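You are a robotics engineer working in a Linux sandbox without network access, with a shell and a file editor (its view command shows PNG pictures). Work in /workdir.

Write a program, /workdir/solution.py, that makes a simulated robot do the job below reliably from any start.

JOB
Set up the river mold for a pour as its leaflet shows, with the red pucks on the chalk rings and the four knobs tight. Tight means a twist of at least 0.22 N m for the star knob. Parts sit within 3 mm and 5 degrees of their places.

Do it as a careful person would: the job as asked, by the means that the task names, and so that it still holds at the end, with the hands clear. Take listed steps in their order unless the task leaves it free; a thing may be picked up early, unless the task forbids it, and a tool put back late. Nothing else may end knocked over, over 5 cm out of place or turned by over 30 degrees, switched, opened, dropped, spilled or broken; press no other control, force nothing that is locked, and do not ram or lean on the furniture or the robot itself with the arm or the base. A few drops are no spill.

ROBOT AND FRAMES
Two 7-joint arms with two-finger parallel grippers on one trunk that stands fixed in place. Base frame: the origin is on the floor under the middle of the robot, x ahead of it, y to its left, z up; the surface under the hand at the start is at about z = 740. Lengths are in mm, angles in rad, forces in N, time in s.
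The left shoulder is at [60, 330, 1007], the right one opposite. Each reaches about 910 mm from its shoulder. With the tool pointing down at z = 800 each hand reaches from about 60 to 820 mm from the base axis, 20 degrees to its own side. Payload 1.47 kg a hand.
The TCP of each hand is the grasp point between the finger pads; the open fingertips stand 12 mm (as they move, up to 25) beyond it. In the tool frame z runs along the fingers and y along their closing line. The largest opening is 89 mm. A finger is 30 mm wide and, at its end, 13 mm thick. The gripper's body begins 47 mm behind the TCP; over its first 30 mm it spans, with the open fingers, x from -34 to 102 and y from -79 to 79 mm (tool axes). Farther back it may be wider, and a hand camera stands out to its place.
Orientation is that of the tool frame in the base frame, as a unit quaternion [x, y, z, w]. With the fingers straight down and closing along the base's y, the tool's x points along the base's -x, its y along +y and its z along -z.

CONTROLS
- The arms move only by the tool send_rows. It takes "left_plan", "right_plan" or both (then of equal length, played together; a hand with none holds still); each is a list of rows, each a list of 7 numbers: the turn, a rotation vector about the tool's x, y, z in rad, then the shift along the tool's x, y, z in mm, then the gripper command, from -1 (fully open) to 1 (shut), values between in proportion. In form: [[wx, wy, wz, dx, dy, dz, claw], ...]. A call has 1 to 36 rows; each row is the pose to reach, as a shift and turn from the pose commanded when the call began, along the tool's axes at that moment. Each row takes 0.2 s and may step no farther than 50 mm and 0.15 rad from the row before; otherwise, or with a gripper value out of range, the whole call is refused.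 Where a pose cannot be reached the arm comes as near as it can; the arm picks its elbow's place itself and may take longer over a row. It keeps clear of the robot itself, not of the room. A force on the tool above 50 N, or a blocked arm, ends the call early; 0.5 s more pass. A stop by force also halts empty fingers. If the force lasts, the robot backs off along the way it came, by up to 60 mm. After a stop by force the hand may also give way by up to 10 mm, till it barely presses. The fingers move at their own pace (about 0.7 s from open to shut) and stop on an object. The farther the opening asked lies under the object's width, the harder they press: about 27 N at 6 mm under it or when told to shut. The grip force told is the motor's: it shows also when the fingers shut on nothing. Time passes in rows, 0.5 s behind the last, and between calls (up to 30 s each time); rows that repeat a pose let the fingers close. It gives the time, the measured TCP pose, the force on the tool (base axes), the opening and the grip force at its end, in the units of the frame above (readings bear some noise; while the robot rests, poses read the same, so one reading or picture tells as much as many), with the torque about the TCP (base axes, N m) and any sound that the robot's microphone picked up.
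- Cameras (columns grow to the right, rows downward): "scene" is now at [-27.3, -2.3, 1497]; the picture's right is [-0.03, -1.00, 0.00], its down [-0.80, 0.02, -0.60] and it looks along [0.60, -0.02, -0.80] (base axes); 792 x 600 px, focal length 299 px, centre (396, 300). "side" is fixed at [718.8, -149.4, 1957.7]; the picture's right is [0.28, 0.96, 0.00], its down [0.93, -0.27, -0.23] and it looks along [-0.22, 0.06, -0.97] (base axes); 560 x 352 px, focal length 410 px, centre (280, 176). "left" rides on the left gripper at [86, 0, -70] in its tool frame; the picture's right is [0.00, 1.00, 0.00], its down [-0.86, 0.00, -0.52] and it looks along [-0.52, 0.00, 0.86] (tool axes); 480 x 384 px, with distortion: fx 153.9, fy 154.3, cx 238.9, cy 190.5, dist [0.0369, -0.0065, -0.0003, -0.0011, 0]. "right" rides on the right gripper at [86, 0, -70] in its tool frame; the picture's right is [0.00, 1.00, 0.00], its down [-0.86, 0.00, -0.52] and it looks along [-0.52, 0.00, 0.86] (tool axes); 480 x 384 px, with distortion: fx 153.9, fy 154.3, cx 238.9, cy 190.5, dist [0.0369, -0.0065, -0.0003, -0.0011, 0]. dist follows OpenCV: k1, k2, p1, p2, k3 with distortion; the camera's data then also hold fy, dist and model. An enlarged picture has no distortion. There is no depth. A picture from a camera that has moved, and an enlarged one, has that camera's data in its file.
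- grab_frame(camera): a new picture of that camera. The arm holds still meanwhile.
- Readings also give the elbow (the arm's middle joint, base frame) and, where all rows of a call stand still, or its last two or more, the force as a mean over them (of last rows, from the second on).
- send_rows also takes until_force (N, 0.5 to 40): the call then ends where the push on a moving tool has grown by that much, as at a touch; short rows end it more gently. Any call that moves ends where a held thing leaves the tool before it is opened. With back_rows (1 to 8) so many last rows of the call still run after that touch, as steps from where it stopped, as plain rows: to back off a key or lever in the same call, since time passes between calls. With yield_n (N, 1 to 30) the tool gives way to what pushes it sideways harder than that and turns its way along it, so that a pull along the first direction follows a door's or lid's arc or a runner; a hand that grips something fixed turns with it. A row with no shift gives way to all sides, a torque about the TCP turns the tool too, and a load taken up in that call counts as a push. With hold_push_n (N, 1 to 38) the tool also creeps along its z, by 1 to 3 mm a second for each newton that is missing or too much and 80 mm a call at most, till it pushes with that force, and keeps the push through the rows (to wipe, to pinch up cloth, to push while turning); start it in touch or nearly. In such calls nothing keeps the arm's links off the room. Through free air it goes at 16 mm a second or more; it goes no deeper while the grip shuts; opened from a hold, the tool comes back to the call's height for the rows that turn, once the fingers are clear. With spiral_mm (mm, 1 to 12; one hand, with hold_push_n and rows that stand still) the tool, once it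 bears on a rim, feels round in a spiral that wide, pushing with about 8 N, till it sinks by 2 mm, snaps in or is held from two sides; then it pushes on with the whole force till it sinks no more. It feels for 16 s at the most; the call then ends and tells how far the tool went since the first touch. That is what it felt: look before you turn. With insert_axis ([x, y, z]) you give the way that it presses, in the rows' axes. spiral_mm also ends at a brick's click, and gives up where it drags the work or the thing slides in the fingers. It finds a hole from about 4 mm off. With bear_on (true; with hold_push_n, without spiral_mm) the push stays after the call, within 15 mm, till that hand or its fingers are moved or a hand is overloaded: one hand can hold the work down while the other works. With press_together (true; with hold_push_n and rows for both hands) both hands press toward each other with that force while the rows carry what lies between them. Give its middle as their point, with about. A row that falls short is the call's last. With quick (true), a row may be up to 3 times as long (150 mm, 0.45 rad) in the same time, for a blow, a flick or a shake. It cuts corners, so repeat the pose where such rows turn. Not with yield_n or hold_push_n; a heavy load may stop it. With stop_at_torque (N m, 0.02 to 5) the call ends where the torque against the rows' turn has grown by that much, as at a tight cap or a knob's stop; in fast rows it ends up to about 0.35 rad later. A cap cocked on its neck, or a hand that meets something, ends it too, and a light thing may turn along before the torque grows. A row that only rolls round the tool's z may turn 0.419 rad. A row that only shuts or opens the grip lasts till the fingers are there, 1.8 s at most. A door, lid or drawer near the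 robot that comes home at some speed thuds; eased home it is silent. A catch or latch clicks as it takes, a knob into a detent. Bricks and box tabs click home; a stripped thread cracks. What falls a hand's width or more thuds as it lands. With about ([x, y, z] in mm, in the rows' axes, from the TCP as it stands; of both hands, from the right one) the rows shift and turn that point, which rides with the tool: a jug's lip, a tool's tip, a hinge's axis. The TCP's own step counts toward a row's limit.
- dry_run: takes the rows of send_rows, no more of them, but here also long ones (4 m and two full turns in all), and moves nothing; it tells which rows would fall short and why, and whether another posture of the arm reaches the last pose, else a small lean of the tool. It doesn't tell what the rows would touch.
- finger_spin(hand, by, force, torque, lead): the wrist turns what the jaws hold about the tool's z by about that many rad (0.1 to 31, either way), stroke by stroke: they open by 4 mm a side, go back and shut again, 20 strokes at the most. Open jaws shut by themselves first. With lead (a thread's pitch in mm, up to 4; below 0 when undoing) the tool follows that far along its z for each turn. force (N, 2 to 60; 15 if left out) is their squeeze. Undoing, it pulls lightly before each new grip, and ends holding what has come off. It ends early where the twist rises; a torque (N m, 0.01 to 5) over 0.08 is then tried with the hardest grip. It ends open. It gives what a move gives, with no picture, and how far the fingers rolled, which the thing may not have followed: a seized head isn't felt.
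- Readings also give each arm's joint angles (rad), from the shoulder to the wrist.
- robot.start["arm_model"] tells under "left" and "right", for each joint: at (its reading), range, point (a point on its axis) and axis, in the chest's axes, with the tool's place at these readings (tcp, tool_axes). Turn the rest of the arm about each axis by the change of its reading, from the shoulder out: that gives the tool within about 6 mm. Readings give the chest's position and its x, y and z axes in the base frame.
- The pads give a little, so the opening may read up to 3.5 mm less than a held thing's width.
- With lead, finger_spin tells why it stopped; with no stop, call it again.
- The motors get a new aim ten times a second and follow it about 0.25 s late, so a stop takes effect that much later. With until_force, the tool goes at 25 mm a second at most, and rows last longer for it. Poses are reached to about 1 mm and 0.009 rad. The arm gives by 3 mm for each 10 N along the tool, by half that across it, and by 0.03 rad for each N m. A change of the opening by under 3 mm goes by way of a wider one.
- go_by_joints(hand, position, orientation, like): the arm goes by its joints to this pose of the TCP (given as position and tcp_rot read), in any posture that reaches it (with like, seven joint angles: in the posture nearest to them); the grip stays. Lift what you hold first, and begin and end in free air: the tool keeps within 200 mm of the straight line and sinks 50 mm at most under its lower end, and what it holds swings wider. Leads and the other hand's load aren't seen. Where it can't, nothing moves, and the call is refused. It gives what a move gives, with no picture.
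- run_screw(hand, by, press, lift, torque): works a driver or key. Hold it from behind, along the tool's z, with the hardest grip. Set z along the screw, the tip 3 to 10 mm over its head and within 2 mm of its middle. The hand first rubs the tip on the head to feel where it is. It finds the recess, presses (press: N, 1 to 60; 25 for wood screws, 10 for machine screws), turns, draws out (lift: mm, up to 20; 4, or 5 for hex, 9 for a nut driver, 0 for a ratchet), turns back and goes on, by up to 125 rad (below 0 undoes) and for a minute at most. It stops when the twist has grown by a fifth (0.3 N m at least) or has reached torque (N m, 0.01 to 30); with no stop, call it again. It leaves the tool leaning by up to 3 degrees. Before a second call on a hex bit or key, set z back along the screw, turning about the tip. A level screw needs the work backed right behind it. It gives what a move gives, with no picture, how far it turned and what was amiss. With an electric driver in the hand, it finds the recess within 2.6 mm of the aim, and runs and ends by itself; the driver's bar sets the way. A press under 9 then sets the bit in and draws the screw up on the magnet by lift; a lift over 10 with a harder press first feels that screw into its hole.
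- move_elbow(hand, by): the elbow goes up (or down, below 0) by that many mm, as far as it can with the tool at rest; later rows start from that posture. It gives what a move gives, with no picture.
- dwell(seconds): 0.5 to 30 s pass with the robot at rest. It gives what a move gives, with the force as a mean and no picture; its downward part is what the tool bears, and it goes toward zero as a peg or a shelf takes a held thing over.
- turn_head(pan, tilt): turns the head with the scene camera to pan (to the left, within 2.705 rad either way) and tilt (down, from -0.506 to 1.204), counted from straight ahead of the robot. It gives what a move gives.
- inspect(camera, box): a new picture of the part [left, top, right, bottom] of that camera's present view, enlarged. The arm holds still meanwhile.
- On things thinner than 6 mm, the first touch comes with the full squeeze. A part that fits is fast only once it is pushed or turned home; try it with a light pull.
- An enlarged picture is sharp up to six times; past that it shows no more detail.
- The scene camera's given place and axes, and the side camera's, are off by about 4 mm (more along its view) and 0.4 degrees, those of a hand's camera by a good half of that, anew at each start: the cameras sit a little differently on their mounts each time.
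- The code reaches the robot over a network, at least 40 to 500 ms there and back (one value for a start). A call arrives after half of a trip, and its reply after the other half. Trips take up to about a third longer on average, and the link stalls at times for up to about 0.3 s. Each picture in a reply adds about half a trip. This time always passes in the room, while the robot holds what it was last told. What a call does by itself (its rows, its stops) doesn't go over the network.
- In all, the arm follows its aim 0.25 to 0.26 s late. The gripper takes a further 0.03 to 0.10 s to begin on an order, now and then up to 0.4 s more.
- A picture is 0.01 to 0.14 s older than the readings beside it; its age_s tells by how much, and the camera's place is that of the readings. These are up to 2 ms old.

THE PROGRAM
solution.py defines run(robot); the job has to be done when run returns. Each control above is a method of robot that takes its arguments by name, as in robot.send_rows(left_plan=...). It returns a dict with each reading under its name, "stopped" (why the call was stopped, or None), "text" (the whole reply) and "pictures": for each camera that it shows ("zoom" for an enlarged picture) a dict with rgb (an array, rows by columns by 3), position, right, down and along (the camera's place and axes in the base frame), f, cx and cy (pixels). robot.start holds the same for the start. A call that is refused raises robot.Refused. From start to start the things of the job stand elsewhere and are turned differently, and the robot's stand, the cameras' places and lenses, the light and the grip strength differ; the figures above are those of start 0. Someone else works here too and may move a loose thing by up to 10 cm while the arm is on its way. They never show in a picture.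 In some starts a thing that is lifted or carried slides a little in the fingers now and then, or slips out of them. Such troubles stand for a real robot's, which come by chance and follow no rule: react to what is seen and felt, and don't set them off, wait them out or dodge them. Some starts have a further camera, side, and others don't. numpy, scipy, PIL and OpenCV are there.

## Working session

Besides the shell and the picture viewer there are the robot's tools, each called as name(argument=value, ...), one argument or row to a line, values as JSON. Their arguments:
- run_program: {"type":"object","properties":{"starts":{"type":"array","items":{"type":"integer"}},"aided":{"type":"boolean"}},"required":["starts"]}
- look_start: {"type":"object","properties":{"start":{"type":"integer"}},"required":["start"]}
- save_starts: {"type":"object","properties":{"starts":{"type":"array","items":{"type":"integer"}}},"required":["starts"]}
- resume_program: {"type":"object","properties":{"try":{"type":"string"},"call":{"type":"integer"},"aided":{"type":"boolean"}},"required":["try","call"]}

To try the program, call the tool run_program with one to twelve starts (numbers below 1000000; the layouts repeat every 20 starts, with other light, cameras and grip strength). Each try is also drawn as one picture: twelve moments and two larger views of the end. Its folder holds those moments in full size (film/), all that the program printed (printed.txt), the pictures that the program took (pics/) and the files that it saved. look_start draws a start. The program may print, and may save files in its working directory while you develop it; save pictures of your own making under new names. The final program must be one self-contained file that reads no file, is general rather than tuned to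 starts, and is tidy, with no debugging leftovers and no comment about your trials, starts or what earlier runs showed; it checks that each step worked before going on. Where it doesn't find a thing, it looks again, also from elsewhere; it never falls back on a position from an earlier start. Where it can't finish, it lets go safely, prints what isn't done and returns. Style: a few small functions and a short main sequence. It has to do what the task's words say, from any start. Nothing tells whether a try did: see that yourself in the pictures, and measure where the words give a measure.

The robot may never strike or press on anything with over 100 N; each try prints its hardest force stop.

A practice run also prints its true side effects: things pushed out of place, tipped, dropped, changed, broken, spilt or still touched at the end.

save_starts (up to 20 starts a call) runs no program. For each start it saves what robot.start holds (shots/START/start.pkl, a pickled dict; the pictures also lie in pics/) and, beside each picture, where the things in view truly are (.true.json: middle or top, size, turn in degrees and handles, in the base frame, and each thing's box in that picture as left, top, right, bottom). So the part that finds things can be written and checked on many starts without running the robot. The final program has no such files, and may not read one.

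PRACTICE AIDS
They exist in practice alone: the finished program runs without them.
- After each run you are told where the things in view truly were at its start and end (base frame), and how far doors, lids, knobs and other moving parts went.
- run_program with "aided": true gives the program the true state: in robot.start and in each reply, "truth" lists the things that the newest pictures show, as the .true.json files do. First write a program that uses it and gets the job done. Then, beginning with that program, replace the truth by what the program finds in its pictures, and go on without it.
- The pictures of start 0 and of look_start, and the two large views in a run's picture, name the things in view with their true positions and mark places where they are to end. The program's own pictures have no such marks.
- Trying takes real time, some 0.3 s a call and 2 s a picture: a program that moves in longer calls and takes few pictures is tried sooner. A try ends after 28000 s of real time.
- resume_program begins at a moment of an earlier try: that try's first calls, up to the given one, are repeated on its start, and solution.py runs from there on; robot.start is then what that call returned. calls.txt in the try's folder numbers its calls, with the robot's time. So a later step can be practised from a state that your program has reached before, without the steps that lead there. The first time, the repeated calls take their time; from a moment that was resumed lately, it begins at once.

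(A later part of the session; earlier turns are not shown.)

```bash
cd /workdir && cat src/e_2handle.py src/f_main.py src/x3.py; cat dev/ed.py dev/log.sh dev/sum.sh dev/m.py; ls runs
```

```text
# ---------------------------------------------------------------- handling a part

TWIST, PITCH = 0.32, 1.25


def travel(bench, arm, target, load=()):
    """Takes the hand up and over to above the target, with the other hand out of the way."""
    bench.park(*[other for other in bench.arms if other is not arm])
    above = bench.aloft(target, load)
    if not bench.rise(arm, load):
        raise Trouble("a hand was stopped as it rose")
    if not len(load) and not bench.way_is_clear(arm, arm.pose, above):
        bench.park(arm)
    if not arm.swing(above):
        raise Trouble("a hand was stopped on its way")


def sight(bench, arm, part, play):
    """Makes sure, with the hand camera, that the part is still where it was seen."""
    picture = arm.look(part.corners(8 + 3 * play))
    frame, share = settle(part.shape, part.frame, [picture], bench.solids(part), play)
    DBG.fit('sight', part.shape, frame, share, [picture], bench.solids(part))  #DBG
    DBG.say('sight', part.shape.name, round(share, 2), six(offset(part.frame, frame)), DBG.k)  #DBG
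    if share < (0.45 if part.shape.is_long and not has_toppled(part) else 0.3):
        raise Trouble(f"a {part.shape.name} is not where it was")
    part.frame = frame


def holding(move):
    return move.arm.opening == 0 and abs(move.arm.width - move.hold.width + 1) < 5


def grasp(bench, move):
    """Brings the fingers round the part, from above it, and shuts them."""
    arm, part, hold = move.arm, move.part, move.hold
    part.frame = move.pick.frame
    arm.open_to(move.pick.opening + 6)
    sight(bench, arm, part, 3.0)
    arm.move(backed(part.frame @ hold.tool, hold.depth + 8), until_force=5)
    sight(bench, arm, part, 1.5)
    arm.open_to(move.pick.opening)
    arm.move(part.frame @ hold.tool, until_force=4)
    DBG.say('at grasp', six(offset(part.frame @ hold.tool, arm.pose)))  #DBG
    if arm.stopped and offset(arm.pose, part.frame @ hold.tool)[2] > 3:
        raise Trouble(f"the fingers did not get down to a {part.shape.name}")
    arm.open_to(0)
    DBG.say('width', arm.width)  #DBG
    arm.task, move.in_hand = move, inverse(hold.tool)
    if not holding(move):
        raise Trouble(f"the fingers missed a {part.shape.name}")


def take_hold(bench, move):
    travel(bench, move.arm, backed(move.pick.tool, move.hold.depth + 8))
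    grasp(bench, move)


def pick_up(bench, move):
    take_hold(bench, move)
    if not move.arm.move(raised(move.arm.pose, 25), pace=8):
        raise Trouble(f"a {move.part.shape.name} did not come along with the hand")


def measure(bench, arm, part, anchor, play, yaws=()):
    """Fits the part to pictures of the hand camera and the head; the anchor gives the guess of its pose."""
    shape, part.frame = part.shape, anchor()
    pictures = [arm.look(bench.plate.corners(8)), arm.look(part.corners(14))]
    bench.register(arm, pictures)
    pictures = [pictures[1], bench.head_view(part.corners(14))]
    size, fits = shape.half[0], []
    for play, yaw in [(play, 0), (5, 0), *[(3, yaw) for yaw in yaws]]:
        turns = (0.0007, play / size, 0.4 * play / size) if shape.is_long else (0.002, 0.002, 0.04 * play * shape.period + 0.001)
        fits.append(fit(shape, anchor() @ flat(yaw=yaw), (play, play, play, *turns), pictures, bench.solids(part)))
    part.frame, share = max(fits, key=lambda entry: entry[1] + 0.05 * (entry is fits[0]))
    DBG.fit('watch', part.shape, part.frame, share, pictures, bench.solids(part))  #DBG
    DBG.note = f'{fits[0][1]:.2f} {share:.2f} moved {six(offset(anchor(), part.frame))} {DBG.k}'  #DBG
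    return share


def watch(bench, move, play=1.0):
    """Measures how the part sits in the fingers; gives the height of its highest point over its landing."""
    arm, part = move.arm, move.part
    if not holding(move):
        raise Trouble(f"a {part.shape.name} has slipped from the fingers")
    measure(bench, arm, part, lambda: arm.pose @ move.in_hand, play)
    DBG.say('watch', DBG.note, 'off', six(offset(move.place.frame, part.frame)))  #DBG
    move.in_hand = inverse(arm.pose) @ part.frame
    return (part.corners()[:, 2] - part.shape.corners(move.place.frame)[:, 2]).max()


def steer(move, height, pace=25.0):
    """Brings the held part to that height over its landing, or as far as it goes without a push."""
    move.arm.move(raised(move.place.frame, height) @ inverse(move.in_hand), pace, until_force=4)


def jiggle(move):
    """Bears lightly on the held part and moves it about its place, so that it finds its way in."""
    arm, frame, size = move.arm, move.part.frame, move.part.shape.half[0]
    level = raised(move.place.frame, frame[2, 3] - move.place.frame[2, 3])
    turns = np.arange(1, 31) / 30
    sway = 1.5 * np.sin(turns * PI) ** 0.5
    poses = [level @ flat(r * math.cos(a), r * math.sin(a), 0, min(r / size, 0.015) * math.sin(0.6 * a))
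             for r, a in zip(sway, turns * 8 * PI)]
    arm.rows([offset(arm.pose, way @ inverse(move.in_hand)) for way in poses], hold_push_n=3.5,
             insert_axis=(-arm.pose[2, :3]).tolist())


def insert(bench, move):
    """Lowers the held part from above its seat into it; tells whether it went in."""
    for attempt in range(3):
        if attempt:
            jiggle(move)
            watch(bench, move)
        steer(move, -2, pace=3 if move.seat.entry < 20 else 25)
        if watch(bench, move) < (min(2.6, move.seat.entry / 2) or 6):
            return True
    return False


def aim(bench, move):
    """Nothing guides a puck: it is stood on the slab, where its height is known, till it is on its ring."""
    arm, part, ring = move.arm, move.part, move.place.frame
    for attempt in range(6):
        steer(move, -4, pace=2)
        watch(bench, move)
        ray = part.frame[:3, 3] - (arm.pose @ HAND_CAMERA)[:3, 3]
        part.frame = pose(ray * (ring[2, 3] - part.frame[2, 3]) / ray[2]) @ part.frame
        move.in_hand = inverse(arm.pose) @ part.frame
        DBG.say('aim', (part.frame - ring)[:3, 3])  #DBG
        if apart(part.frame, ring) < 1 + attempt / 5:
            return
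        steer(move, 3)


def set_down(bench, move):
    """Carries the held part to its landing."""
    travel(bench, move.arm, move.place.tool, move.load)
    watch(bench, move, 2)
    for _ in range(3):
        steer(move, move.seat.entry + 6)
        watch(bench, move)
        if insert(bench, move):
            return
    raise Trouble(f"a {move.part.shape.name} does not go into its place")


def let_go(move):
    arm = move.arm
    arm.open_to(move.place.opening)
    arm.task = None
    arm.move(backed(arm.pose, move.hold.depth + 12), pace=8)
    arm.move(raised(arm.pose, 25))


def hand_over(bench, offer):
    """Gives the held part to the other hand, which takes it from the top; gives that hand's move."""
    giver, part = offer.arm, offer.part
    travel(bench, giver, offer.place.tool, offer.load)
    part.frame = giver.pose @ offer.in_hand
    move = first_move(bench, [takeovers(bench, offer)])
    if move is None:
        raise Trouble(f"the other hand cannot take over a {part.shape.name}")
    move.arm.swing(backed(move.pick.tool, 160))
    move.arm.move(backed(move.pick.tool, 80))
    grasp(bench, move)
    let_go(offer)
    giver.move(backed(giver.pose, 80))
    return move


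def drag(bench, move):
    """Draws a part along with the fingertips on its top."""
    arm, part, hold = move.arm, move.part, move.hold
    part.frame = move.pick.frame
    travel(bench, arm, move.pick.tool)
    arm.open_to(hold.width)
    arm.move(raised(part.frame @ hold.tool, 25), until_force=4)
    sight(bench, arm, part, 2.0)
    arm.move(raised(part.frame @ hold.tool, -3), until_force=3)
    step = offset(arm.pose, move.place.frame @ inverse(part.frame) @ arm.pose) * (1, 1, 0, 0, 0, 1)
    arm.rows([np.zeros(6)] * 3 + [step * (i + 1) / 12 for i in range(12)], hold_push_n=6)
    part.frame = move.place.frame
    arm.move(raised(arm.pose, 45), pace=10)
    sight(bench, arm, part, 5.0)


def tighten(bench, move):
    """Screws the held knob down till it resists with the twist asked for."""
    arm = move.arm
    for attempt in range(6):
        arm.read(arm.robot.finger_spin(hand=arm.side, by=31, force=15, torque=TWIST, lead=PITCH))
        arm.opening = arm.width
        DBG.say('spin', arm.pose[:3, 3], arm.stopped)  #DBG
        if arm.stopped:
            break
    if "twist" not in (arm.stopped or ""):
        raise Trouble("a knob does not get tight")


def check(bench, move):
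    """Measures where the part has come to rest, and notes whether that is in its place."""
    part, level = move.part, move.seat.frame[2, 3]
    guess = raised(part.frame, level - move.seat.landing[2, 3])
    share = measure(bench, move.arm, part, lambda: guess, 1.5, (-0.42, 0.42) if part.shape is KNOB else ())
    DBG.say('check', DBG.note, 'off', six(offset(move.place.frame, part.frame)), 'at', part.frame[:3, 3])  #DBG
    if share < 0.4 or has_toppled(part):
        raise Trouble(f"a {part.shape.name} does not stand upright where it was let go")
    if abs(part.frame[2, 3] - level) < 5 and tilt_of(part.frame) < 0.06:
        part.frame = flat(*part.frame[:2, 3], level, yaw_of(part.frame))
    part.is_seated = any(seat.has(part) for seat in empty_seats(bench, part.shape))


# ---------------------------------------------------------------- the job

MOST_MOVES, MOST_SETBACKS = 60, 12
FINISH = {PUCK: aim, KNOB: tighten}


def carry_out(bench, move):
    if not move.hold.depth:
        drag(bench, move)
        if has_toppled(move.part):
            return
    elif move.rights_wall:
        take_hold(bench, move)
        insert(bench, move)
        let_go(move)
    else:
        pick_up(bench, move)
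        if move.seat is None:
            move = hand_over(bench, move)
        set_down(bench, move)
        if move.seat.entry and move.part.shape in FINISH:
            FINISH[move.part.shape](bench, move)
        let_go(move)
    check(bench, move)


def put_aside(bench, move):
    """Sets a held part down where it came from or, if it came from the other hand, on a free spot."""
    places = [move.pick] if move.pick.frame[2, 3] < SAFE_Z else [
        place for spot in free_spots(bench, move.part)
        for place in stances(bench, move.arm, move.part, spot.frame, move.hold)]
    if places:
        move.place, move.seat = places[0], Seat(places[0].frame)
        set_down(bench, move)


def recover(bench, move):
    """Empties the hands safely after a trouble, and looks over the table again."""
    site = move.arm.pose
    for task in sorted((arm.task for arm in bench.arms if arm.task), key=lambda task: task is move):
        if holding(task) and not all(arm.task for arm in bench.arms):
            with contextlib.suppress(Trouble, bench.robot.Refused):
                put_aside(bench, task)
        site = task.arm.pose
        let_go(task)
    DBG.say('hand at', site[:3, 3])  #DBG
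    bench.forget(move.part, site)
    bench.take_stock()


def next_shape(bench):
    """The first shape, in the leaflet's order, that still has an empty seat."""
    return next((shape for shape in list(KIT)[:STAGES] if empty_seats(bench, shape)), None)


def assemble(bench):
    """Seats one part after another, and looks over the table again once the slabs, the pucks or all are in."""
    for _ in range(MOST_MOVES):
        shape = next_shape(bench)
        if shape is None or sum(bench.setbacks.values()) > MOST_SETBACKS:
            return
        DBG.save(bench, shape.name)  #DBG
        move = choose_move(bench, shape)
        DBG.say('MOVE' if move.hold.depth else 'MOVE drag', move.part.shape.name, move.arm.side, move.part.frame[:3, 3], round(tilt_of(move.part.frame), 2), '->', move.place.frame[:3, 3], round(move.cost, 1))  #DBG
        try:
            carry_out(bench, move)
        except (Trouble, bench.robot.Refused) as trouble:
            print(f"Trying again: {trouble}.")
            DBG.say('TROUBLE', trouble)  #DBG
            bench.setbacks[move.part.shape] += 1
            recover(bench, move)
        if shape in (SLAB, PUCK, LEVEL) and next_shape(bench) is not shape:
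            bench.take_stock()


def run(robot):
    bench = Bench(robot) if not RESUME else DBG.load(robot, RESUME)
    try:
        if not RESUME:
            bench.find_plate()
            bench.calibrate()
        bench.take_stock()
        assemble(bench)
    except (Trouble, robot.Refused) as trouble:
        print(f"Stopped: {trouble}.")
        DBG.say('GIVE UP', trouble)  #DBG
    DBG.save(bench, 'end')  #DBG
    bench.park()
    for shape, count in KIT.items():
        undone = count - sum(part.shape is shape and part.is_seated for part in bench.parts)
        if undone:
            print(f"Not done: {shape.name}, {undone} of {count} not in place.")

_pick_up, _seats_for, _run = pick_up, seats_for, run
DROPS = {}
FINISH.pop(KNOB)
def seats_for(bench, shape):
    s = _seats_for(bench, shape)
    return [Seat(x.landing, x.entry, play=(5, 5, 5)) for x in s] if shape is KNOB else s
def pick_up(bench, move):
    _pick_up(bench, move)
    shape, arm, rng = move.part.shape, move.arm, DBG.rng
    if DROPS.get(shape) and move.seat and move.seat.entry and tilt_of(move.pick.frame) == 0 and (shape not in (KNOB, PUCK) or rng.random() < 0.75):
        DROPS[shape] -= 1
        bench.rise(arm, move.load)
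        share = rng.uniform(0, 0.85) * (rng.random() < 0.75)
        if not shape.is_long and arm.pose[0, 3] < bench.mold[0, 3] - 70: share = max(share, 0.5)
        arm.swing(arm.between(arm.pose, bench.aloft(move.place.tool, move.load), share) @ pose(turn=rng.normal(size=3) * 0.08))
        arm.open_to(OPEN); DBG.say('DROP', shape.name, round(share, 2), arm.pose[:3, 3]); arm.open_to(0)
        raise Trouble('dropped on purpose')
_take_stock = Bench.take_stock
def take_stock(self):
    _take_stock(self)
    for t in self.robot.grab_frame(camera='scene').get('truth', []):
        if 4 < t['tilt'] and not (t['tilt'] > 176 and 'wall' in t['name']): DBG.say('   TRUTH', t['name'], t['centre'], t['yaw'], 'tilt', t['tilt'])
Bench.take_stock = take_stock
def run(robot):
    DBG.rng = np.random.default_rng(int(abs(robot.start['right_position'][0] * 10 + robot.start['left_position'][1] * 1000)))
    if not RESUME:
        for s in KIT: DROPS[s] = int(DBG.rng.random() < 0.5) + (s is KNOB) + (s is LEVEL and DBG.rng.random() < 0.5)
    _run(robot)
_check = check
def check(bench, move):
    _check(bench, move)
    if move.part.shape is SLAB and not empty_seats(bench, SLAB) and not DROPS.get('lean') and DBG.rng.random() < 0.6:
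        DROPS['lean'] = 1
        wall = [p for p in bench.parts if p.shape is LONG_WALL][DBG.rng.integers(2)]
        home = wall.frame
        m = first_move(bench, [moves_to(bench, wall, [Seat(wall.frame)], holds_for(LONG_WALL))])
        if m:
            take_hold(bench, m)
            m.arm.move(wall.frame @ pose((0, 0, -42.5), (0.2, 0, 0)) @ flat(z=44) @ m.hold.tool, pace=2)
            let_go(m); wall.frame = home; DBG.say('DROP (lean) wall', home[:3, 3])
def sub(name, *pairs):
    p='/workdir/src/'+name; s=open(p).read()
    for a,b in zip(pairs[::2],pairs[1::2]):
        assert s.count(a)==1,(name,a,s.count(a))
        s=s.replace(a,b)
    open(p,'w').write(s)
def block(name, start, end, new):
    p='/workdir/src/'+name; s=open(p).read()
    i=s.index(start); j=s.index(end,i+1) if end else len(s)
    open(p,'w').write(s[:i]+new+s[j:])
#!/bin/bash
d=$(ls -d /workdir/runs/$1 2>/dev/null || ls -d /workdir/runs/$1* | head -1); f=$d/log.txt; [ -f $f ] || f=$d/printed.txt
grep -v -e SAVED -e search $f | sed 's/stopped in row//; s/; the commanded pose is now the measured one//; s/  */ /g; s/the left tool went since the first touch/went/; s/the right tool went since the first touch/went/; s/it sank and bears again, or is held from two sides/sank/' | cut -c1-200
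#!/bin/bash
for d in /workdir/runs/$1*; do echo "== $(basename $d)"; grep -E "DROP|TROUBLE|hunted|GIVE|TRUTH|REFUSED|MOVE.*\] (0\.[1-9]|[1-9])[0-9.]* ->" $d/log.txt | grep -v "on purpose" | sed 's/  */ /g; s/^\[[0-9]*s //' | cut -c1-150; done
import sys,glob,cv2,numpy as np
d=glob.glob(f'/workdir/runs/{sys.argv[1]}*')[0]
fs=[]
for a in sys.argv[2:]:
    if '-' in a and a[0].isdigit(): lo,hi=map(int,a.split('-')); ks=range(lo,hi+1)
    elif a.isdigit(): ks=[int(a)]
    else: fs+=sorted(glob.glob(f'{d}/{a}')); continue
    for k in ks: fs+=glob.glob(f'{d}/d{k:03d}_*.jpg')
ims=[cv2.imread(f) for f in fs]; ims=[cv2.resize(i,(i.shape[1]*384//i.shape[0],384),interpolation=cv2.INTER_AREA) for i in ims]
rows=[[]];W=2000
for i in ims:
    if sum(x.shape[1] for x in rows[-1])+i.shape[1]>W and rows[-1]: rows.append([])
    rows[-1].append(i)
rows=[np.hstack(r) for r in rows]; W=max(r.shape[1] for r in rows)
cv2.imwrite('/workdir/dev/a.png',np.vstack([np.pad(r,((0,0),(0,W-r.shape[1]),(0,0))) for r in rows]))
014_start10
014_start11
014_start12
014_start13
014_start14
014_start16
014_start17
014_start18
014_start6
014_start7
014_start8
014_start9
015_start0
015_start1
015_start10
015_start11
015_start16
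015_start18
015_start2
015_start3
015_start4
015_start5
016_start0
016_start1
016_start10
016_start2
016_start3
016_start4
016_start5
017_start19
017_start27
017_start29
017_start34
017_start35
017_start37
018_start0
019_start0
019_start1
019_start10
019_start16
019_start3
019_start4
020_start0
021_start0
022_start1
023_start12
023_start14
023_start2
023_start5
023_start7
023_start9
```

```bash
cd /workdir && dev/sum.sh 023; nproc; free -g
```

```text
== 023_start12
#110] DROP short wall 0.69 [ 582.3 -118.6 907.9]
#134] hunted short wall 0.65 0.9 [ 559.57 -126.15 764.3 ] 1.57 33
#134] TRUTH long mold wall [635.0, -80.0, 776.0] 90.0 tilt 11
#134] TRUTH short mold wall [560.0, -127.0, 765.0] 164.0 tilt 90
#134] MOVE long wall right [639. -79.55 796.78] 0.1 -> [631.11 -79.12 797. ] 3.1
#200] MOVE short wall right [ 538.36 -120.32 764.3 ] 1.57 -> [475. 30.33 945.79] 5.1
#296] DROP slab 0.41 [ 625. -274.4 891.5]
#320] hunted slab 0.69 1.23 [ 647.66 -273.53 773.69] 0.0 83
#429] DROP (lean) wall [630.74 -78.86 797. ]
#432] TRUTH long mold wall [635.0, -80.0, 776.0] 90.0 tilt 11
#432] MOVE long wall right [639.17 -79.7 796.78] 0.1 -> [631.11 -79.12 797. ] 16.1
#523] DROP puck 0.79 [534.9 64.1 896.3]
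#529] TRUTH hold-down puck [528.0, 126.0, 751.0] -140.0 tilt 180
#686] TRUTH hold-down puck [611.0, -5.0, 792.0] -79.0 tilt 180
#762] DROP knob 0.0 [ 761.7 -282.4 892.5]
#768] TRUTH hold-down puck [611.0, -5.0, 792.0] -79.0 tilt 180
#981] TRUTH hold-down puck [611.0, -5.0, 792.0] -79.0 tilt 180
== 023_start14
#50] hunted knob 0.54 0.91 [664.07 -53.38 750. ] 0.0 11
#105] DROP long wall 0.12 [594.3 49.8 907.3]
#220] DROP short wall 0.28 [540.7 -14.6 908.9]
#292] hunted short wall 0.18 0.35 [626.12 564.49 759.09] 0.9 68
#304] hunted short wall 0.15 0.18 [530.55 562.02 756.51] 1.19 70
#322] hunted short wall 0.43 0.18 [ 370.57 -589.49 749.96] 1.44 73
#322] TRUTH short mold wall [545.0, -6.0, 803.0] -153.0 tilt 90
#322] GIVE UP a short wall is not to be found
== 023_start2
#48] DROP long wall 0.83 [564.6 -2.7 907.4]
#72] hunted long wall 0.84 1.08 [597.95 -24.17 765.26] 1.57 13
#116] hunted knob 0.09 0.2 [546.2 363.24 755.28] 1.29 19
#136] hunted knob 0.15 0.1 [542.28 598.5 757.42] 1.86 22
#154] hunted knob 0.22 0.37 [551.05 748.22 756.5 ] 1.33 25
#172] hunted knob 0.05 0.23 [ 280.93 -428.74 759.52] 1.97 28
#172] TRUTH long mold wall [598.0, -24.0, 766.0] 43.0 tilt 90
#231] MOVE long wall left [582.98 -8.05 765.26] 1.57 -> [385. -30.33 945.79] 3.8
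#404] DROP slab 0.0 [ 625.5 -325.2 890.6]
#462] TROUBLE a slab is not where it was
#740] DROP knob 0.81 [415. 29.2 895.1]
#792] hunted knob 0.3 0.5 [ 466.98 -134.01 786.27] 0.85 208
#820] hunted knob 0.16 0.32 [540.34 761.79 758.98] 1.83 212
#838] hunted knob 0.07 0.23 [ 270.32 -430.32 754.19] 1.18 215
#931] GIVE UP a knob is not to be found
== 023_start5
#85] DROP long wall 0.0 [503.9 117.5 912.4]
#257] DROP slab 0.55 [ 486.9 -229.2 891.5]
#276] hunted slab 0.67 0.94 [ 526.91 -270.4 773.07] 3.14 87
#276] TRUTH walnut slab [528.0, -271.0, 773.0] 179.0 tilt 180
#276] MOVE slab right [ 526.91 -270.4 762.07] 3.14 -> [394. 36.42 949.9 ] 5.0
#292] TROUBLE a slab is not where it was
#319] hunted slab 0.54 0.75 [ 467.61 -302.43 783.72] 2.88 93
#319] TRUTH long mold wall [538.0, -80.0, 776.0] 90.0 tilt 21
#319] TRUTH walnut slab [468.0, -302.0, 784.0] -123.0 tilt 17
#359] TROUBLE a slab is not where it was
#382] hunted slab 0.28 0.33 [ 280.32 -128.83 766.36] 1.15 108
#412] hunted slab 0.72 1.24 [511.84 -62.11 810.12] 0.0 112
#434] hunted slab 0.72 1.24 [482.93 -79.87 769.6 ] 0.0 115
#450] hunted knob 0.63 0.85 [626.22 -95.82 750. ] 0.0 117
#450] TRUTH long mold wall [538.0, -80.0, 776.0] 90.0 tilt 21
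#450] TRUTH long mold wall [538.0, -80.0, 776.0] 90.0 tilt 21
#450] GIVE UP no hand finds a way to bring a long wall to its place
== 023_start7
#50] hunted knob 0.66 1.1 [ 709.26 -228.37 750. ] 0.0 11
#98] DROP long wall 0.65 [628.4 -51.4 909.1]
#122] hunted long wall 0.82 1.04 [634.4 -36.83 764.88] 1.57 25
#122] TRUTH long mold wall [634.0, -37.0, 765.0] 43.0 tilt 90
#122] MOVE long wall right [619.38 -20.75 764.88] 1.57 -> [475. 30.33 945.79] 4.3
#289] DROP short wall 0.0 [560.5 152.4 907.8]
#313] hunted short wall 0.48 0.76 [573.65 109.48 746. ] 1.57 75
#329] hunted short wall 0.86 1.19 [575.96 110.2 746. ] 1.57 77
#329] TRUTH short mold wall [575.0, 110.0, 746.0] -94.0 tilt 90
#329] MOVE short wall left [575.6 88.2 746. ] 1.57 -> [385. -30.33 945.79] 3.6
#514] MOVE long wall right [ 636.26 -129.5 796.78] 0.1 -> [ 631.21 -129.42 797. ] 16.1
#552] DROP puck 0.5 [517.5 128. 895.9]
#558] TRUTH hold-down puck [503.0, 125.0, 751.0] 67.0 tilt 180
#558] TRUTH hold-down puck [503.0, 125.0, 751.0] 67.0 tilt 180
#573] TROUBLE the fingers did not get down to a short wall
#589] hunted short wall 0.16 0.03 [ 422.15 -221.28 746. ] 1.57 147
#624] hunted short wall 0.16 -0.07 [ 671.64 -631.89 752.01] 1.35 152
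#640] hunted short wall 0.18 -0.07 [421.99 -47.23 749.89] 1.4 154
#672] hunted short wall 0.19 0.38 [672.08 565.67 758.86] 0.89 159
#684] hunted short wall 0.15 0.23 [574.76 561.83 755.11] 1.22 161
#684] TRUTH hold-down puck [503.0, 125.0, 751.0] 67.0 tilt 180
#684] GIVE UP a short wall is not to be found
== 023_start9
#49] DROP long wall 0.26 [592.5 65.6 909.5]
#101] hunted long wall 0.51 0.39 [421.05 238.07 746. ] 1.57 17
#101] TRUTH long mold wall [653.0, 170.0, 746.0] -22.0 tilt 90
#137] MOVE long wall left [399.05 238.1 746. ] 1.57 -> [385. -30.33 945.79] 3.9
#149] TROUBLE the fingers missed a long wall
#168] hunted long wall 0.35 0.19 [422.84 239.05 746. ] 1.57 35
#180] hunted long wall 0.45 0.35 [422.97 238.1 746. ] 1.57 37
#192] hunted long wall 0.38 0.31 [421.29 551.93 746. ] 1.57 39
#220] hunted long wall 0.16 0.14 [592.9 563.6 754.43] 1.2 43
#254] hunted long wall 0.41 0.26 [ 421.48 -497.56 746. ] 1.57 48
#260] TRUTH long mold wall [653.0, 170.0, 746.0] -22.0 tilt 90
#260] GIVE UP a long wall is not to be found
2
               total        used        free      shared  buff/cache   available
Mem:               3           0           3           0           0           3
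Swap:              0           0           0
```

```bash
cd /workdir && dev/log.sh 023_start5 | grep -n "" | sed -n '/DROP slab/,$p' | head -150
```

```text
95:[312s #257] DROP slab 0.55 [ 486.9 -229.2 891.5]
96:[314s #258] TROUBLE dropped on purpose
97:[317s #261] hand at [ 487. -229.2 891.5]
98:[320s #262] review long wall seated 0.87 0.87 [-0.2 -0.4 0. 0. 0. -0.2]
99:[320s #262] review short wall seated 0.98 0.98 [-0.7 0.1 0. 0. 0. -1.3]
100:[320s #262] review short wall seated 0.99 0.99 [ 0.5 -0.2 0. 0. 0. 1.7]
101:[320s #262] review slab loose 0.7 0.67 [-1.6 -2.1 -0. 0. 0. -0.8]
102:[320s #262] review puck loose 1.0 1.0 [ 0. 0. 0. 0. 0. -0.]
103:[320s #262] review puck loose 1.0 1.0 [0. 0. 0. 0. 0. 0.]
104:[320s #262] review puck loose 0.99 0.99 [ 0. 0. -0. 0. 0. 0.]
105:[320s #262] review puck loose 0.99 0.99 [ 0. 0. -0. 0. 0. 0.]
106:[320s #262] review clamp bar loose 0.92 0.92 [-0.1 -0. 0. 0. 0. -0.1]
107:[320s #262] review clamp bar loose 0.86 0.86 [ 0. -0.1 -0. 0. 0. -0.4]
108:[320s #262] review knob loose 0.84 0.84 [-0.1 0.1 0. 0. 0. -2.8]
109:[320s #262] review knob loose 0.82 0.82 [-0.1 0.2 -0. 0. 0. -8. ]
110:[320s #262] review knob loose 0.81 0.81 [-0.1 0.1 -0. 0. 0. 2.7]
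111:[320s #262] review knob loose 0.39 0.17 [ 2.2 -4.7 0. 0. 0. 63.2]
112:[320s #262] review level loose 0.78 0.78 [-0.1 -0. -0. 0. 0. 0. ]
113:[320s #262] review long wall seated 0.8 0.8 [-0.6 -0.5 0. 0. 0. 0.9]
114:[366s #276] hunted slab 0.67 0.94 [ 526.91 -270.4 773.07] 3.14 87
115:[366s #276] TRUTH walnut slab [528.0, -271.0, 773.0] 179.0 tilt 180
116:[366s #276] MOVE slab right [ 526.91 -270.4 762.07] 3.14 -> [394. 36.42 949.9 ] 5.0
117:[388s #280] sight slab 0.82 [ 1.2 0.9 -0. -0. 0. -0.8] 88
118:[392s #282] sight slab 0.76 [-1.1 -1.2 0. -0. 0. -1.1] 89
119:[394s #285] at grasp [ 0.6 -0.7 -3. -2. 2. 1.8]
120:[396s #286] width 37.3
121:[406s #292] sight slab 0.26 [ 2.5 -0. -0.3 -0. -6.9 0. ] 90
122:[406s #292] TROUBLE a slab is not where it was
123:[411s #295] > right stopped (right hand): the held thing left the tool [0.2, -0.8, 1.4] [0.11, 0.01, -0.02]
124:[414s #298] hand at [ 517.2 -220.3 867.4]
125:[416s #299] review long wall seated 0.72 0.72 [-0. -0.5 0. 0. 0. -0.4]
126:[416s #299] review short wall seated 0.76 0.54 [-0.8 0.1 0. 0. 0. -3.4]
127:[416s #299] review short wall seated 0.96 0.96 [-1.9 -0.2 0. 0. 0. 1.9]
128:[416s #299] review slab loose 0.72 0.67 [-0.2 0.3 0. 0. 0. 3.4]
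129:[416s #299] review puck loose 1.0 1.0 [ 0. 0. 0. 0. 0. -0.]
130:[416s #299] review puck loose 1.0 1.0 [0. 0. 0. 0. 0. 0.]
131:[416s #299] review puck loose 0.99 0.99 [ 0. 0. -0. 0. 0. 0.]
132:[416s #299] review puck loose 0.99 0.99 [0. 0. 0. 0. 0. 0.]
133:[416s #299] review clamp bar loose 0.92 0.92 [-0.1 -0. -0. 0. 0. 0. ]
134:[416s #299] review clamp bar loose 0.86 0.86 [-0. -0.1 0. 0. 0. -0.3]
135:[416s #299] review knob loose 0.82 0.82 [ 0.1 0.1 0. 0. 0. -2.8]
136:[416s #299] review knob loose 0.84 0.84 [ 0. 0.1 0. 0. 0. -6.3]
137:[416s #299] review knob loose 0.81 0.81 [-0.1 0.1 -0. 0. 0. 1.9]
138:[416s #299] review knob loose 0.35 0.21 [ 1.8 -3.5 -0. 0. 0. 85.3]
139:[416s #299] review level loose 0.78 0.78 [-0.1 -0. -0. 0. 0. 0. ]
140:[416s #299] review long wall seated 0.46 0.32 [ -1.1 -7.3 -0.2 100. -0.1 -2.5]
141:[493s #319] hunted slab 0.54 0.75 [ 467.61 -302.43 783.72] 2.88 93
142:[493s #319] TRUTH long mold wall [538.0, -80.0, 776.0] 90.0 tilt 21
143:[493s #319] TRUTH walnut slab [468.0, -302.0, 784.0] -123.0 tilt 17
144:[493s #319] MOVE slab left [ 453.86 -286.46 762. ] 0.0 -> [481.19 -79.56 781. ] 9.7
145:[514s #324] sight slab 0.73 [0.8 1.1 0. 0. 0. 0.6] 94
146:[518s #326] sight slab 0.81 [ 0.4 -0.4 0. 0. 0. 2.5] 95
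147:[521s #329] at grasp [ 0.5 -0.3 -2. -4.2 -3.8 2.9]
148:[523s #330] width 35.9
149:[529s #334] watch 0.60 0.60 moved [-0.4 0.6 -2.4 0. 16.7 4.7] 97 off [ -0.7 1. 102.5 -4.3 16.8 4.8]
150:[532s #338] watch 0.62 0.62 moved [ 0. 0. -0. 0. 0.5 0.3] 99 off [ 1.2 1.6 43.7 -0. 7.7 4.3]
151:[536s #342] > left 2 (left hand): touch [0.9, -0.9, 0.4] [-0.19, -0.02, 0.01]
152:[536s #342] watch 0.59 0.59 moved [ 0. -0. 0.1 0. 6. 0.5] 101 off [-0.1 -0.8 0.8 4.8 0.9 -3.2]
153:[540s #348] check 0.64 0.64 moved [-0.1 -0.3 -0.3 -0. 3.3 -0.7] 103 off [-0.2 -1.1 0.5 4.8 4.2 -3.9] at [482.31 -79.76 781.49]
154:[540s #348] MOVE drag slab left [482.31 -79.76 781. ] 0.0 -> [502.69 -79.55 781. ] 3.0
155:[548s #355] > left 3 (left hand): touch [-0.4, 0.5, 1.6] [0.04, 0.03, 0.01]
156:[548s #355] sight slab 0.57 [ 0. -1. 0. 0. 0. 9.3] 104
157:[549s #357] > left 1 (left hand): touch [-0.2, 0.5, 0.3] [0.03, 0.0, 0.0]
158:[554s #359] sight slab 0.29 [ 0.3 -5.7 0. 0. 0. 2.6] 105
159:[554s #359] TROUBLE a slab is not where it was
160:[554s #359] hand at [502.8 -77.57 886.23]
161:[558s #362] review long wall seated 0.72 0.68 [ 0.8 -0.6 -0.2 100. -0.1 -1.1]
162:[558s #362] review short wall seated 0.98 0.98 [-0.9 0.1 0. 0. 0. -3.1]
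163:[558s #362] review short wall seated 0.86 0.86 [-0.8 -0.2 0. 0. 0. 1.5]
164:[558s #362] review puck loose 1.0 1.0 [ 0.1 -0. 0. 0. 0. -0. ]
165:[558s #362] review puck loose 1.0 1.0 [ 0.1 -0. 0. 0. 0. 0. ]
166:[558s #362] review puck loose 0.99 0.99 [0. 0. 0. 0. 0. 0.]
167:[558s #362] review puck loose 0.99 0.99 [0. 0. 0. 0. 0. 0.]
168:[558s #362] review clamp bar loose 0.91 0.91 [ 0.1 0. -0. 0. 0. 0.2]
169:[558s #362] review clamp bar loose 0.86 0.86 [-0. 0.1 -0. 0. 0. -0.2]
170:[558s #362] review knob loose 0.8 0.8 [ 0.2 0.1 -0. 0. 0. -8.4]
171:[558s #362] review knob loose 0.25 0.01 [ 2.7 1. -0. 0. 0. -43.6]
172:[558s #362] review knob loose 0.78 0.78 [-0.3 -0.6 0. 0. 0. 17.3]
173:[558s #362] review knob loose 0.37 0.22 [ 1.7 -3.5 0. 0. 0. 94. ]
174:[558s #362] review level loose 0.78 0.78 [-0.1 -0.1 0. 0. 0. 0. ]
175:[558s #362] review long wall seated 0.62 0.49 [-1. -5.3 -0. 0. 0. 9.2]
176:[558s #362] review slab loose 0.08 0.03 [-2.6 -2.4 -0.4 1.4 -0.5 -5.4]
177:[635s #382] hunted slab 0.28 0.33 [ 280.32 -128.83 766.36] 1.15 108
178:[752s #412] hunted slab 0.72 1.24 [511.84 -62.11 810.12] 0.0 112
179:[839s #434] hunted slab 0.72 1.24 [482.93 -79.87 769.6 ] 0.0 115
180:[891s #450] hunted knob 0.63 0.85 [626.22 -95.82 750. ] 0.0 117
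181:[891s #450] TRUTH long mold wall [538.0, -80.0, 776.0] 90.0 tilt 21
182:[891s #450] review long wall seated 0.76 0.75 [ 0.8 -0.6 -0.2 100. -0. -1. ]
183:[891s #450] review short wall seated 0.98 0.98 [-0.6 0.1 0. 0. 0. -3.2]
184:[891s #450] review short wall seated 0.84 0.84 [-1.1 -0.2 0. 0. 0. 3.2]
185:[891s #450] review puck loose 1.0 1.0 [ 0. 0. 0. 0. 0. -0.]
186:[891s #450] review puck loose 1.0 1.0 [ 0. 0. -0. 0. 0. 0.]
187:[891s #450] review puck loose 0.99 0.99 [0. 0. 0. 0. 0. 0.]
188:[891s #450] review puck loose 0.99 0.99 [0. 0. 0. 0. 0. 0.]
189:[891s #450] review clamp bar loose 0.91 0.91 [-0. 0. 0. 0. 0. 0.1]
190:[891s #450] review clamp bar loose 0.86 0.86 [ 0. 0. 0. 0. 0. -0.3]
191:[891s #450] review knob loose 0.82 0.82 [ 0.1 0.2 0. 0. 0. -9.1]
192:[891s #450] review knob loose 0.35 0.2 [ 1.9 -3.3 0. 0. 0. 72.7]
193:[891s #450] review level loose 0.78 0.78 [-0.1 -0. 0. 0. 0. 0. ]
194:[891s #450] review long wall loose 0.49 0.48 [-0.1 -0.2 0. 0. 0. -0.2]
195:[891s #450] review slab loose 0.77 0.75 [-0.4 -0.1 0. 0. 0. 2.3]
196:[891s #450] review slab loose 0.83 0.79 [ 0. 0. -0. 0. 0. 0.4]
197:[891s #450] TRUTH long mold wall [538.0, -80.0, 776.0] 90.0 tilt 21
198:[891s #450] GIVE UP no hand finds a way to bring a long wall to its place
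```

```bash
cd /workdir && python3 dev/m.py 023_start5 87-90 93 105 && sed -n 280,300p runs/023_start5/calls.txt | cut -c1-250
```

```text
280 388.3 s inspect
281 391.8 s send_rows
282 391.9 s inspect
283 393.0 s send_rows
284 394.2 s send_rows
285 395.9 s send_rows
286 397.3 s send_rows
287 398.6 s send_rows
288 401.3 s go_by_joints
289 403.4 s go_by_joints
290 404.8 s send_rows
291 406.0 s send_rows
292 406.0 s inspect
293 408.4 s go_by_joints
294 410.9 s go_by_joints
295 412.0 s send_rows
296 413.2 s send_rows
297 414.2 s send_rows
298 416.1 s go_by_joints
299 416.1 s inspect
300 416.3 s inspect
```

View /workdir/dev/a.png

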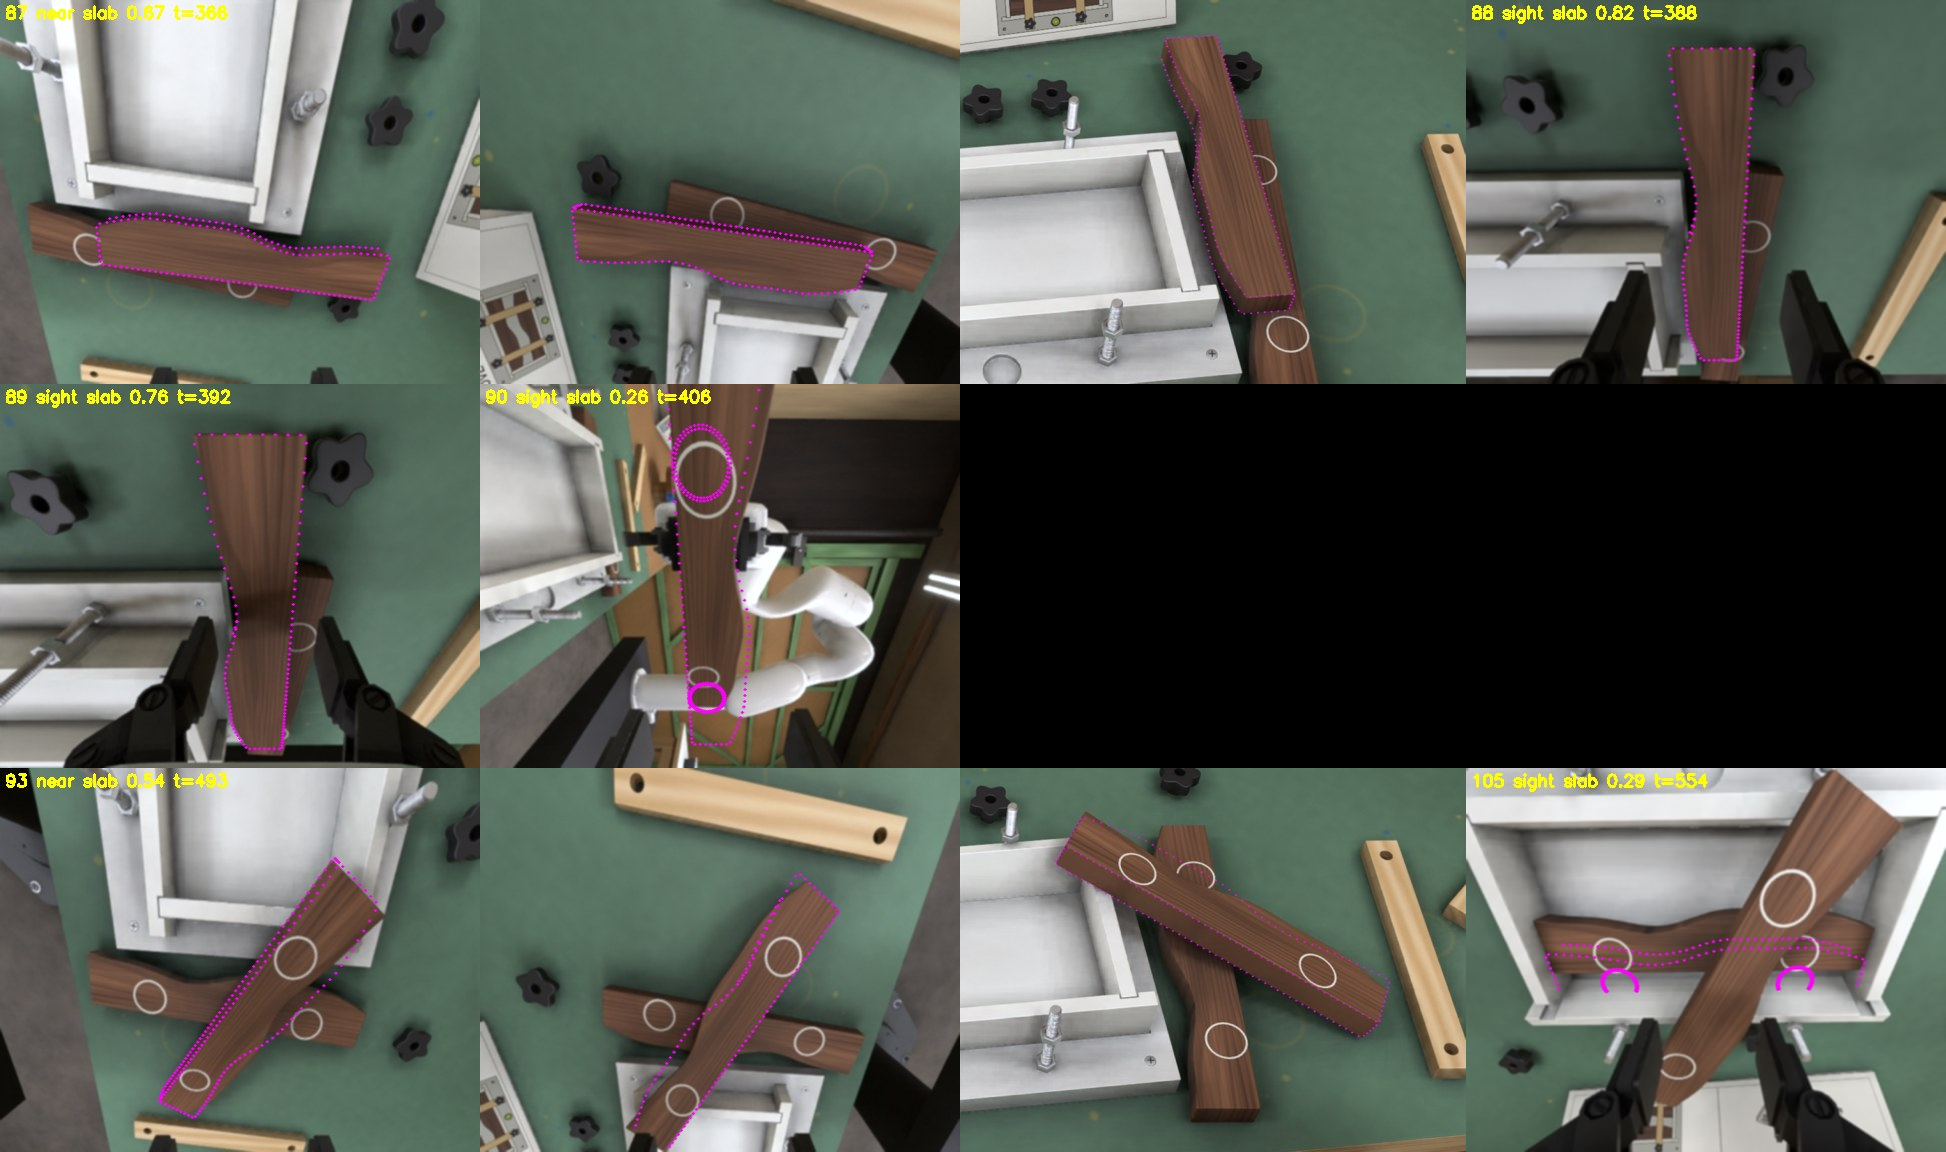

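```bash
cd /workdir && dev/log.sh 023_start2 | grep -v review | sed -n '/DROP slab/,/DROP knob/p' | head -60; ls runs/023_start2 | grep -v '^d[0-9]' | grep -v state; python3 dev/m.py 023_start2 205-208 'film/*1[12]*'
```

```text
[956s #404] DROP slab 0.0 [ 625.5 -325.2 890.6]
[958s #405] TROUBLE dropped on purpose
[963s #408] hand at [ 625.5 -325.2 890.6]
[965s #409] MOVE slab right [ 603.5 -327.53 762. ] 0.0 -> [481.67 -29.63 781. ] 4.4
[983s #416] sight slab 0.88 [-0.5 -1.3 0. 0. 0. -0.9] 101
[988s #418] sight slab 0.88 [-1.1 0.8 0. 0. 0. -1.4] 102
[992s #421] at grasp [ -1.7 0.9 -1.3 -5. -10.5 -1.7]
[994s #422] width 47.3
[999s #425] watch 0.83 0.83 moved [ 2.6 -0. -0.9 0. -10.3 0. ] 104 off [ 2.8 0.2 102.8 4.2 -9.5 -1.8]
[1004s #429] watch 0.76 0.76 moved [ 0.2 -0.1 0.1 0. -0.8 0.9] 106 off [ 0.2 0.9 44.8 -2.9 -2.2 -0.5]
[1009s #433] > right 2 (right hand): touch [0.3, -0.7, 0.1] [0.14, 0.01, 0.02]
[1009s #433] watch 0.78 0.78 moved [ 0.1 -0. 0.2 0. -4.5 1.9] 108 off [ 1.1 0.2 0.4 -2.9 -6.7 0.2]
[1014s #439] check 0.79 0.79 moved [-0. -0.2 -0.2 0. -0.2 -0.3] 110 off [ 1.1 -0.1 0.2 -2.8 -6.9 -0.1] at [481.73 -28.55 781.16]
[1014s #439] MOVE drag slab right [481.73 -28.55 781. ] 0.0 -> [503.17 -29.64 781. ] 3.0
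[1026s #446] sight slab 0.75 [-1.3 0.4 0. 0. 0. -2.8] 111
[1028s #448] > right 2 (right hand): touch [-0.5, 1.0, -0.2] [0.0, 0.02, -0.01]
[1034s #450] sight slab 0.78 [ 1.3 1.9 -0. 0. 0. 4.1] 112
[1034s #450] check 0.81 0.81 moved [-0.3 0.4 -0.8 -0. -6.4 2.1] 114 off [ 1. 2.4 -0.8 -0. -6.4 6.2] at [500.81 -28.65 780.25]
[1034s #450] MOVE drag slab right [ 489.81 -232.74 762. ] 0.0 -> [ 461.52 -261.02 762. ] 2.6
[1051s #458] sight slab 0.83 [ 0.3 -0.3 0. 0. 0. 1.3] 115
[1054s #460] > right 2 (right hand): touch [-0.4, -0.8, 1.5] [-0.07, 0.02, 0.0]
[1060s #462] sight slab 0.31 [ 9.9 -4.7 0. 0. 0. -11.3] 116
[1060s #462] TROUBLE a slab is not where it was
[1060s #462] hand at [ 464.3 -261.69 825.73]
[1066s #465] MOVE slab right [ 477.34 -252.85 762. ] 0.0 -> [446.87 -29.63 781. ] 4.8
[1080s #471] sight slab 0.87 [ 0.5 1.3 -0. 0. 0. -2. ] 117
[1085s #473] sight slab 0.89 [-1.3 -0.8 0. 0. 0. 0.3] 118
[1089s #476] at grasp [-0.6 1.5 2.5 -8. -0.4 -3. ]
[1090s #477] width 47.1
[1096s #480] watch 0.74 0.74 moved [-0.4 -0. 1. 0. 4.3 1.8] 120 off [ -0.3 -0.8 104.8 2.2 6.3 -0.3]
[1101s #484] watch 0.77 0.77 moved [-0. 0.1 0.1 -0. -0.2 1.2] 122 off [ 0.5 -0.6 43.7 -0.7 3.1 0.4]
[1106s #488] watch 0.64 0.64 moved [-1.4 -0.5 -0.2 0. -2.1 1.1] 124 off [ 0.7 0.1 0.7 2.3 -1.7 3.2]
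[1112s #494] check 0.83 0.83 moved [ 0.2 -0.3 -0.7 -0.1 1.1 -1.1] 126 off [ 0.9 -0.2 0.1 2.3 -0.6 2.1] at [446.68 -30.48 781.06]
[1112s #494] MOVE drag slab left [446.68 -30.48 781. ] 0.0 -> [425.37 -29.62 781. ] 3.0
[1130s #504] sight slab 0.73 [-0. -1.5 -0. 0. 0. 0.8] 127
[1133s #506] > left 2 (left hand): touch [0.1, 0.0, -0.2] [-0.03, -0.01, 0.0]
[1139s #508] sight slab 0.68 [ 1.4 2.4 0. 0. 0. -0.9] 128
[1139s #508] check 0.72 0.72 moved [-0.9 0.7 0.3 -0. -0.5 0.2] 130 off [ 0.5 3.1 0.3 -0. -0.5 -0.7] at [428.45 -30.11 781.28]
[1148s #515] MOVE puck left [458.49 427.57 762. ] 0.0 -> [419.9 45.14 803. ] 4.5
[1159s #521] sight puck 0.83 [-1.3 -0. 0. 0. 0. -0. ] 131
[1164s #523] sight puck 0.88 [ 0.6 -0.3 0. 0. 0. -0. ] 132
[1168s #526] at grasp [-0.1 0.4 -0.3 5.3 -1.9 -1. ]
[1169s #527] width 26.1
[1176s #530] watch 0.83 0.83 moved [ 0.3 -0.1 -0.3 0. 0. -0. ] 134 off [-0.1 -0.3 81.6 -0.9 -0. -2.4]
[1181s #534] watch 0.86 0.86 moved [-0.1 0. -0.3 0. 0. 0. ] 136 off [-0.4 -0.3 21.9 0.3 0.6 -2.3]
[1185s #538] > left 8 (left hand): touch [-0.1, 0.7, 0.2] [0.03, 0.03, 0.03]
[1185s #538] watch 0.88 0.88 moved [ 0.1 -0. 0.1 -0. -0. -0. ] 138 off [ 1.1 0.7 -0.6 -0.8 -1.5 7.6]
[1188s #542] > left 2 (left hand): touch [0.3, 0.2, 1.7] [-0.02, 0.01, 0.03]
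[1188s #542] watch 0.88 0.88 moved [ 0. -0. 0. -0. -0. 0.] 140 off [ 0.4 -0.6 0.9 -0.4 -0.6 1.4]
[1188s #542] aim [-0.53 -0.61 0. ]
[1194s #548] check 0.72 0.72 moved [ 2. 0.8 -0.4 -0.1 -0. -0. ] 142 off [ 1.5 0.2 -0.4 -0.5 -0.6 1.4] at [421.37 45.34 802.56]
[1194s #548] MOVE puck left [377.98 427.56 762. ] 0.0 -> [508.83 45.88 803. ] 4.5
[1202s #554] sight puck 0.78 [-2.6 -0. 0. 0. 0. -0. ] 143
[1208s #556] sight puck 0.83 [0.8 1.2 0. 0. 0. 0. ] 144
[1211s #559] at grasp [-0.6 0.9 0.2 -1.8 -0.8 1.7]
[1212s #560] width 25.6
[1218s #563] watch 0.79 0.79 moved [ 1.4 -0.2 0.5 0. -0. -0. ] 146 off [ 1.8 2. 82.6 0.5 0.4 4.6]
[1224s #567] watch 0.83 0.83 moved [-0.4 0.1 -0. 0. 0. 0. ] 148 off [-0.4 -1. 23.6 0.2 -0.4 -4.8]
[1229s #571] > left 9 (left hand): touch [0.5, 0.6, -0.3] [0.0, -0.03, 0.0]
[1229s #571] watch 0.83 0.83 moved [ 0.5 -0. 0.2 -0. -0. -0. ] 150 off [ 1. -1. 0.1 0.5 0.2 -4.4]
calls.txt
film
film.png
log.txt
pics
printed.txt
solution.py
```

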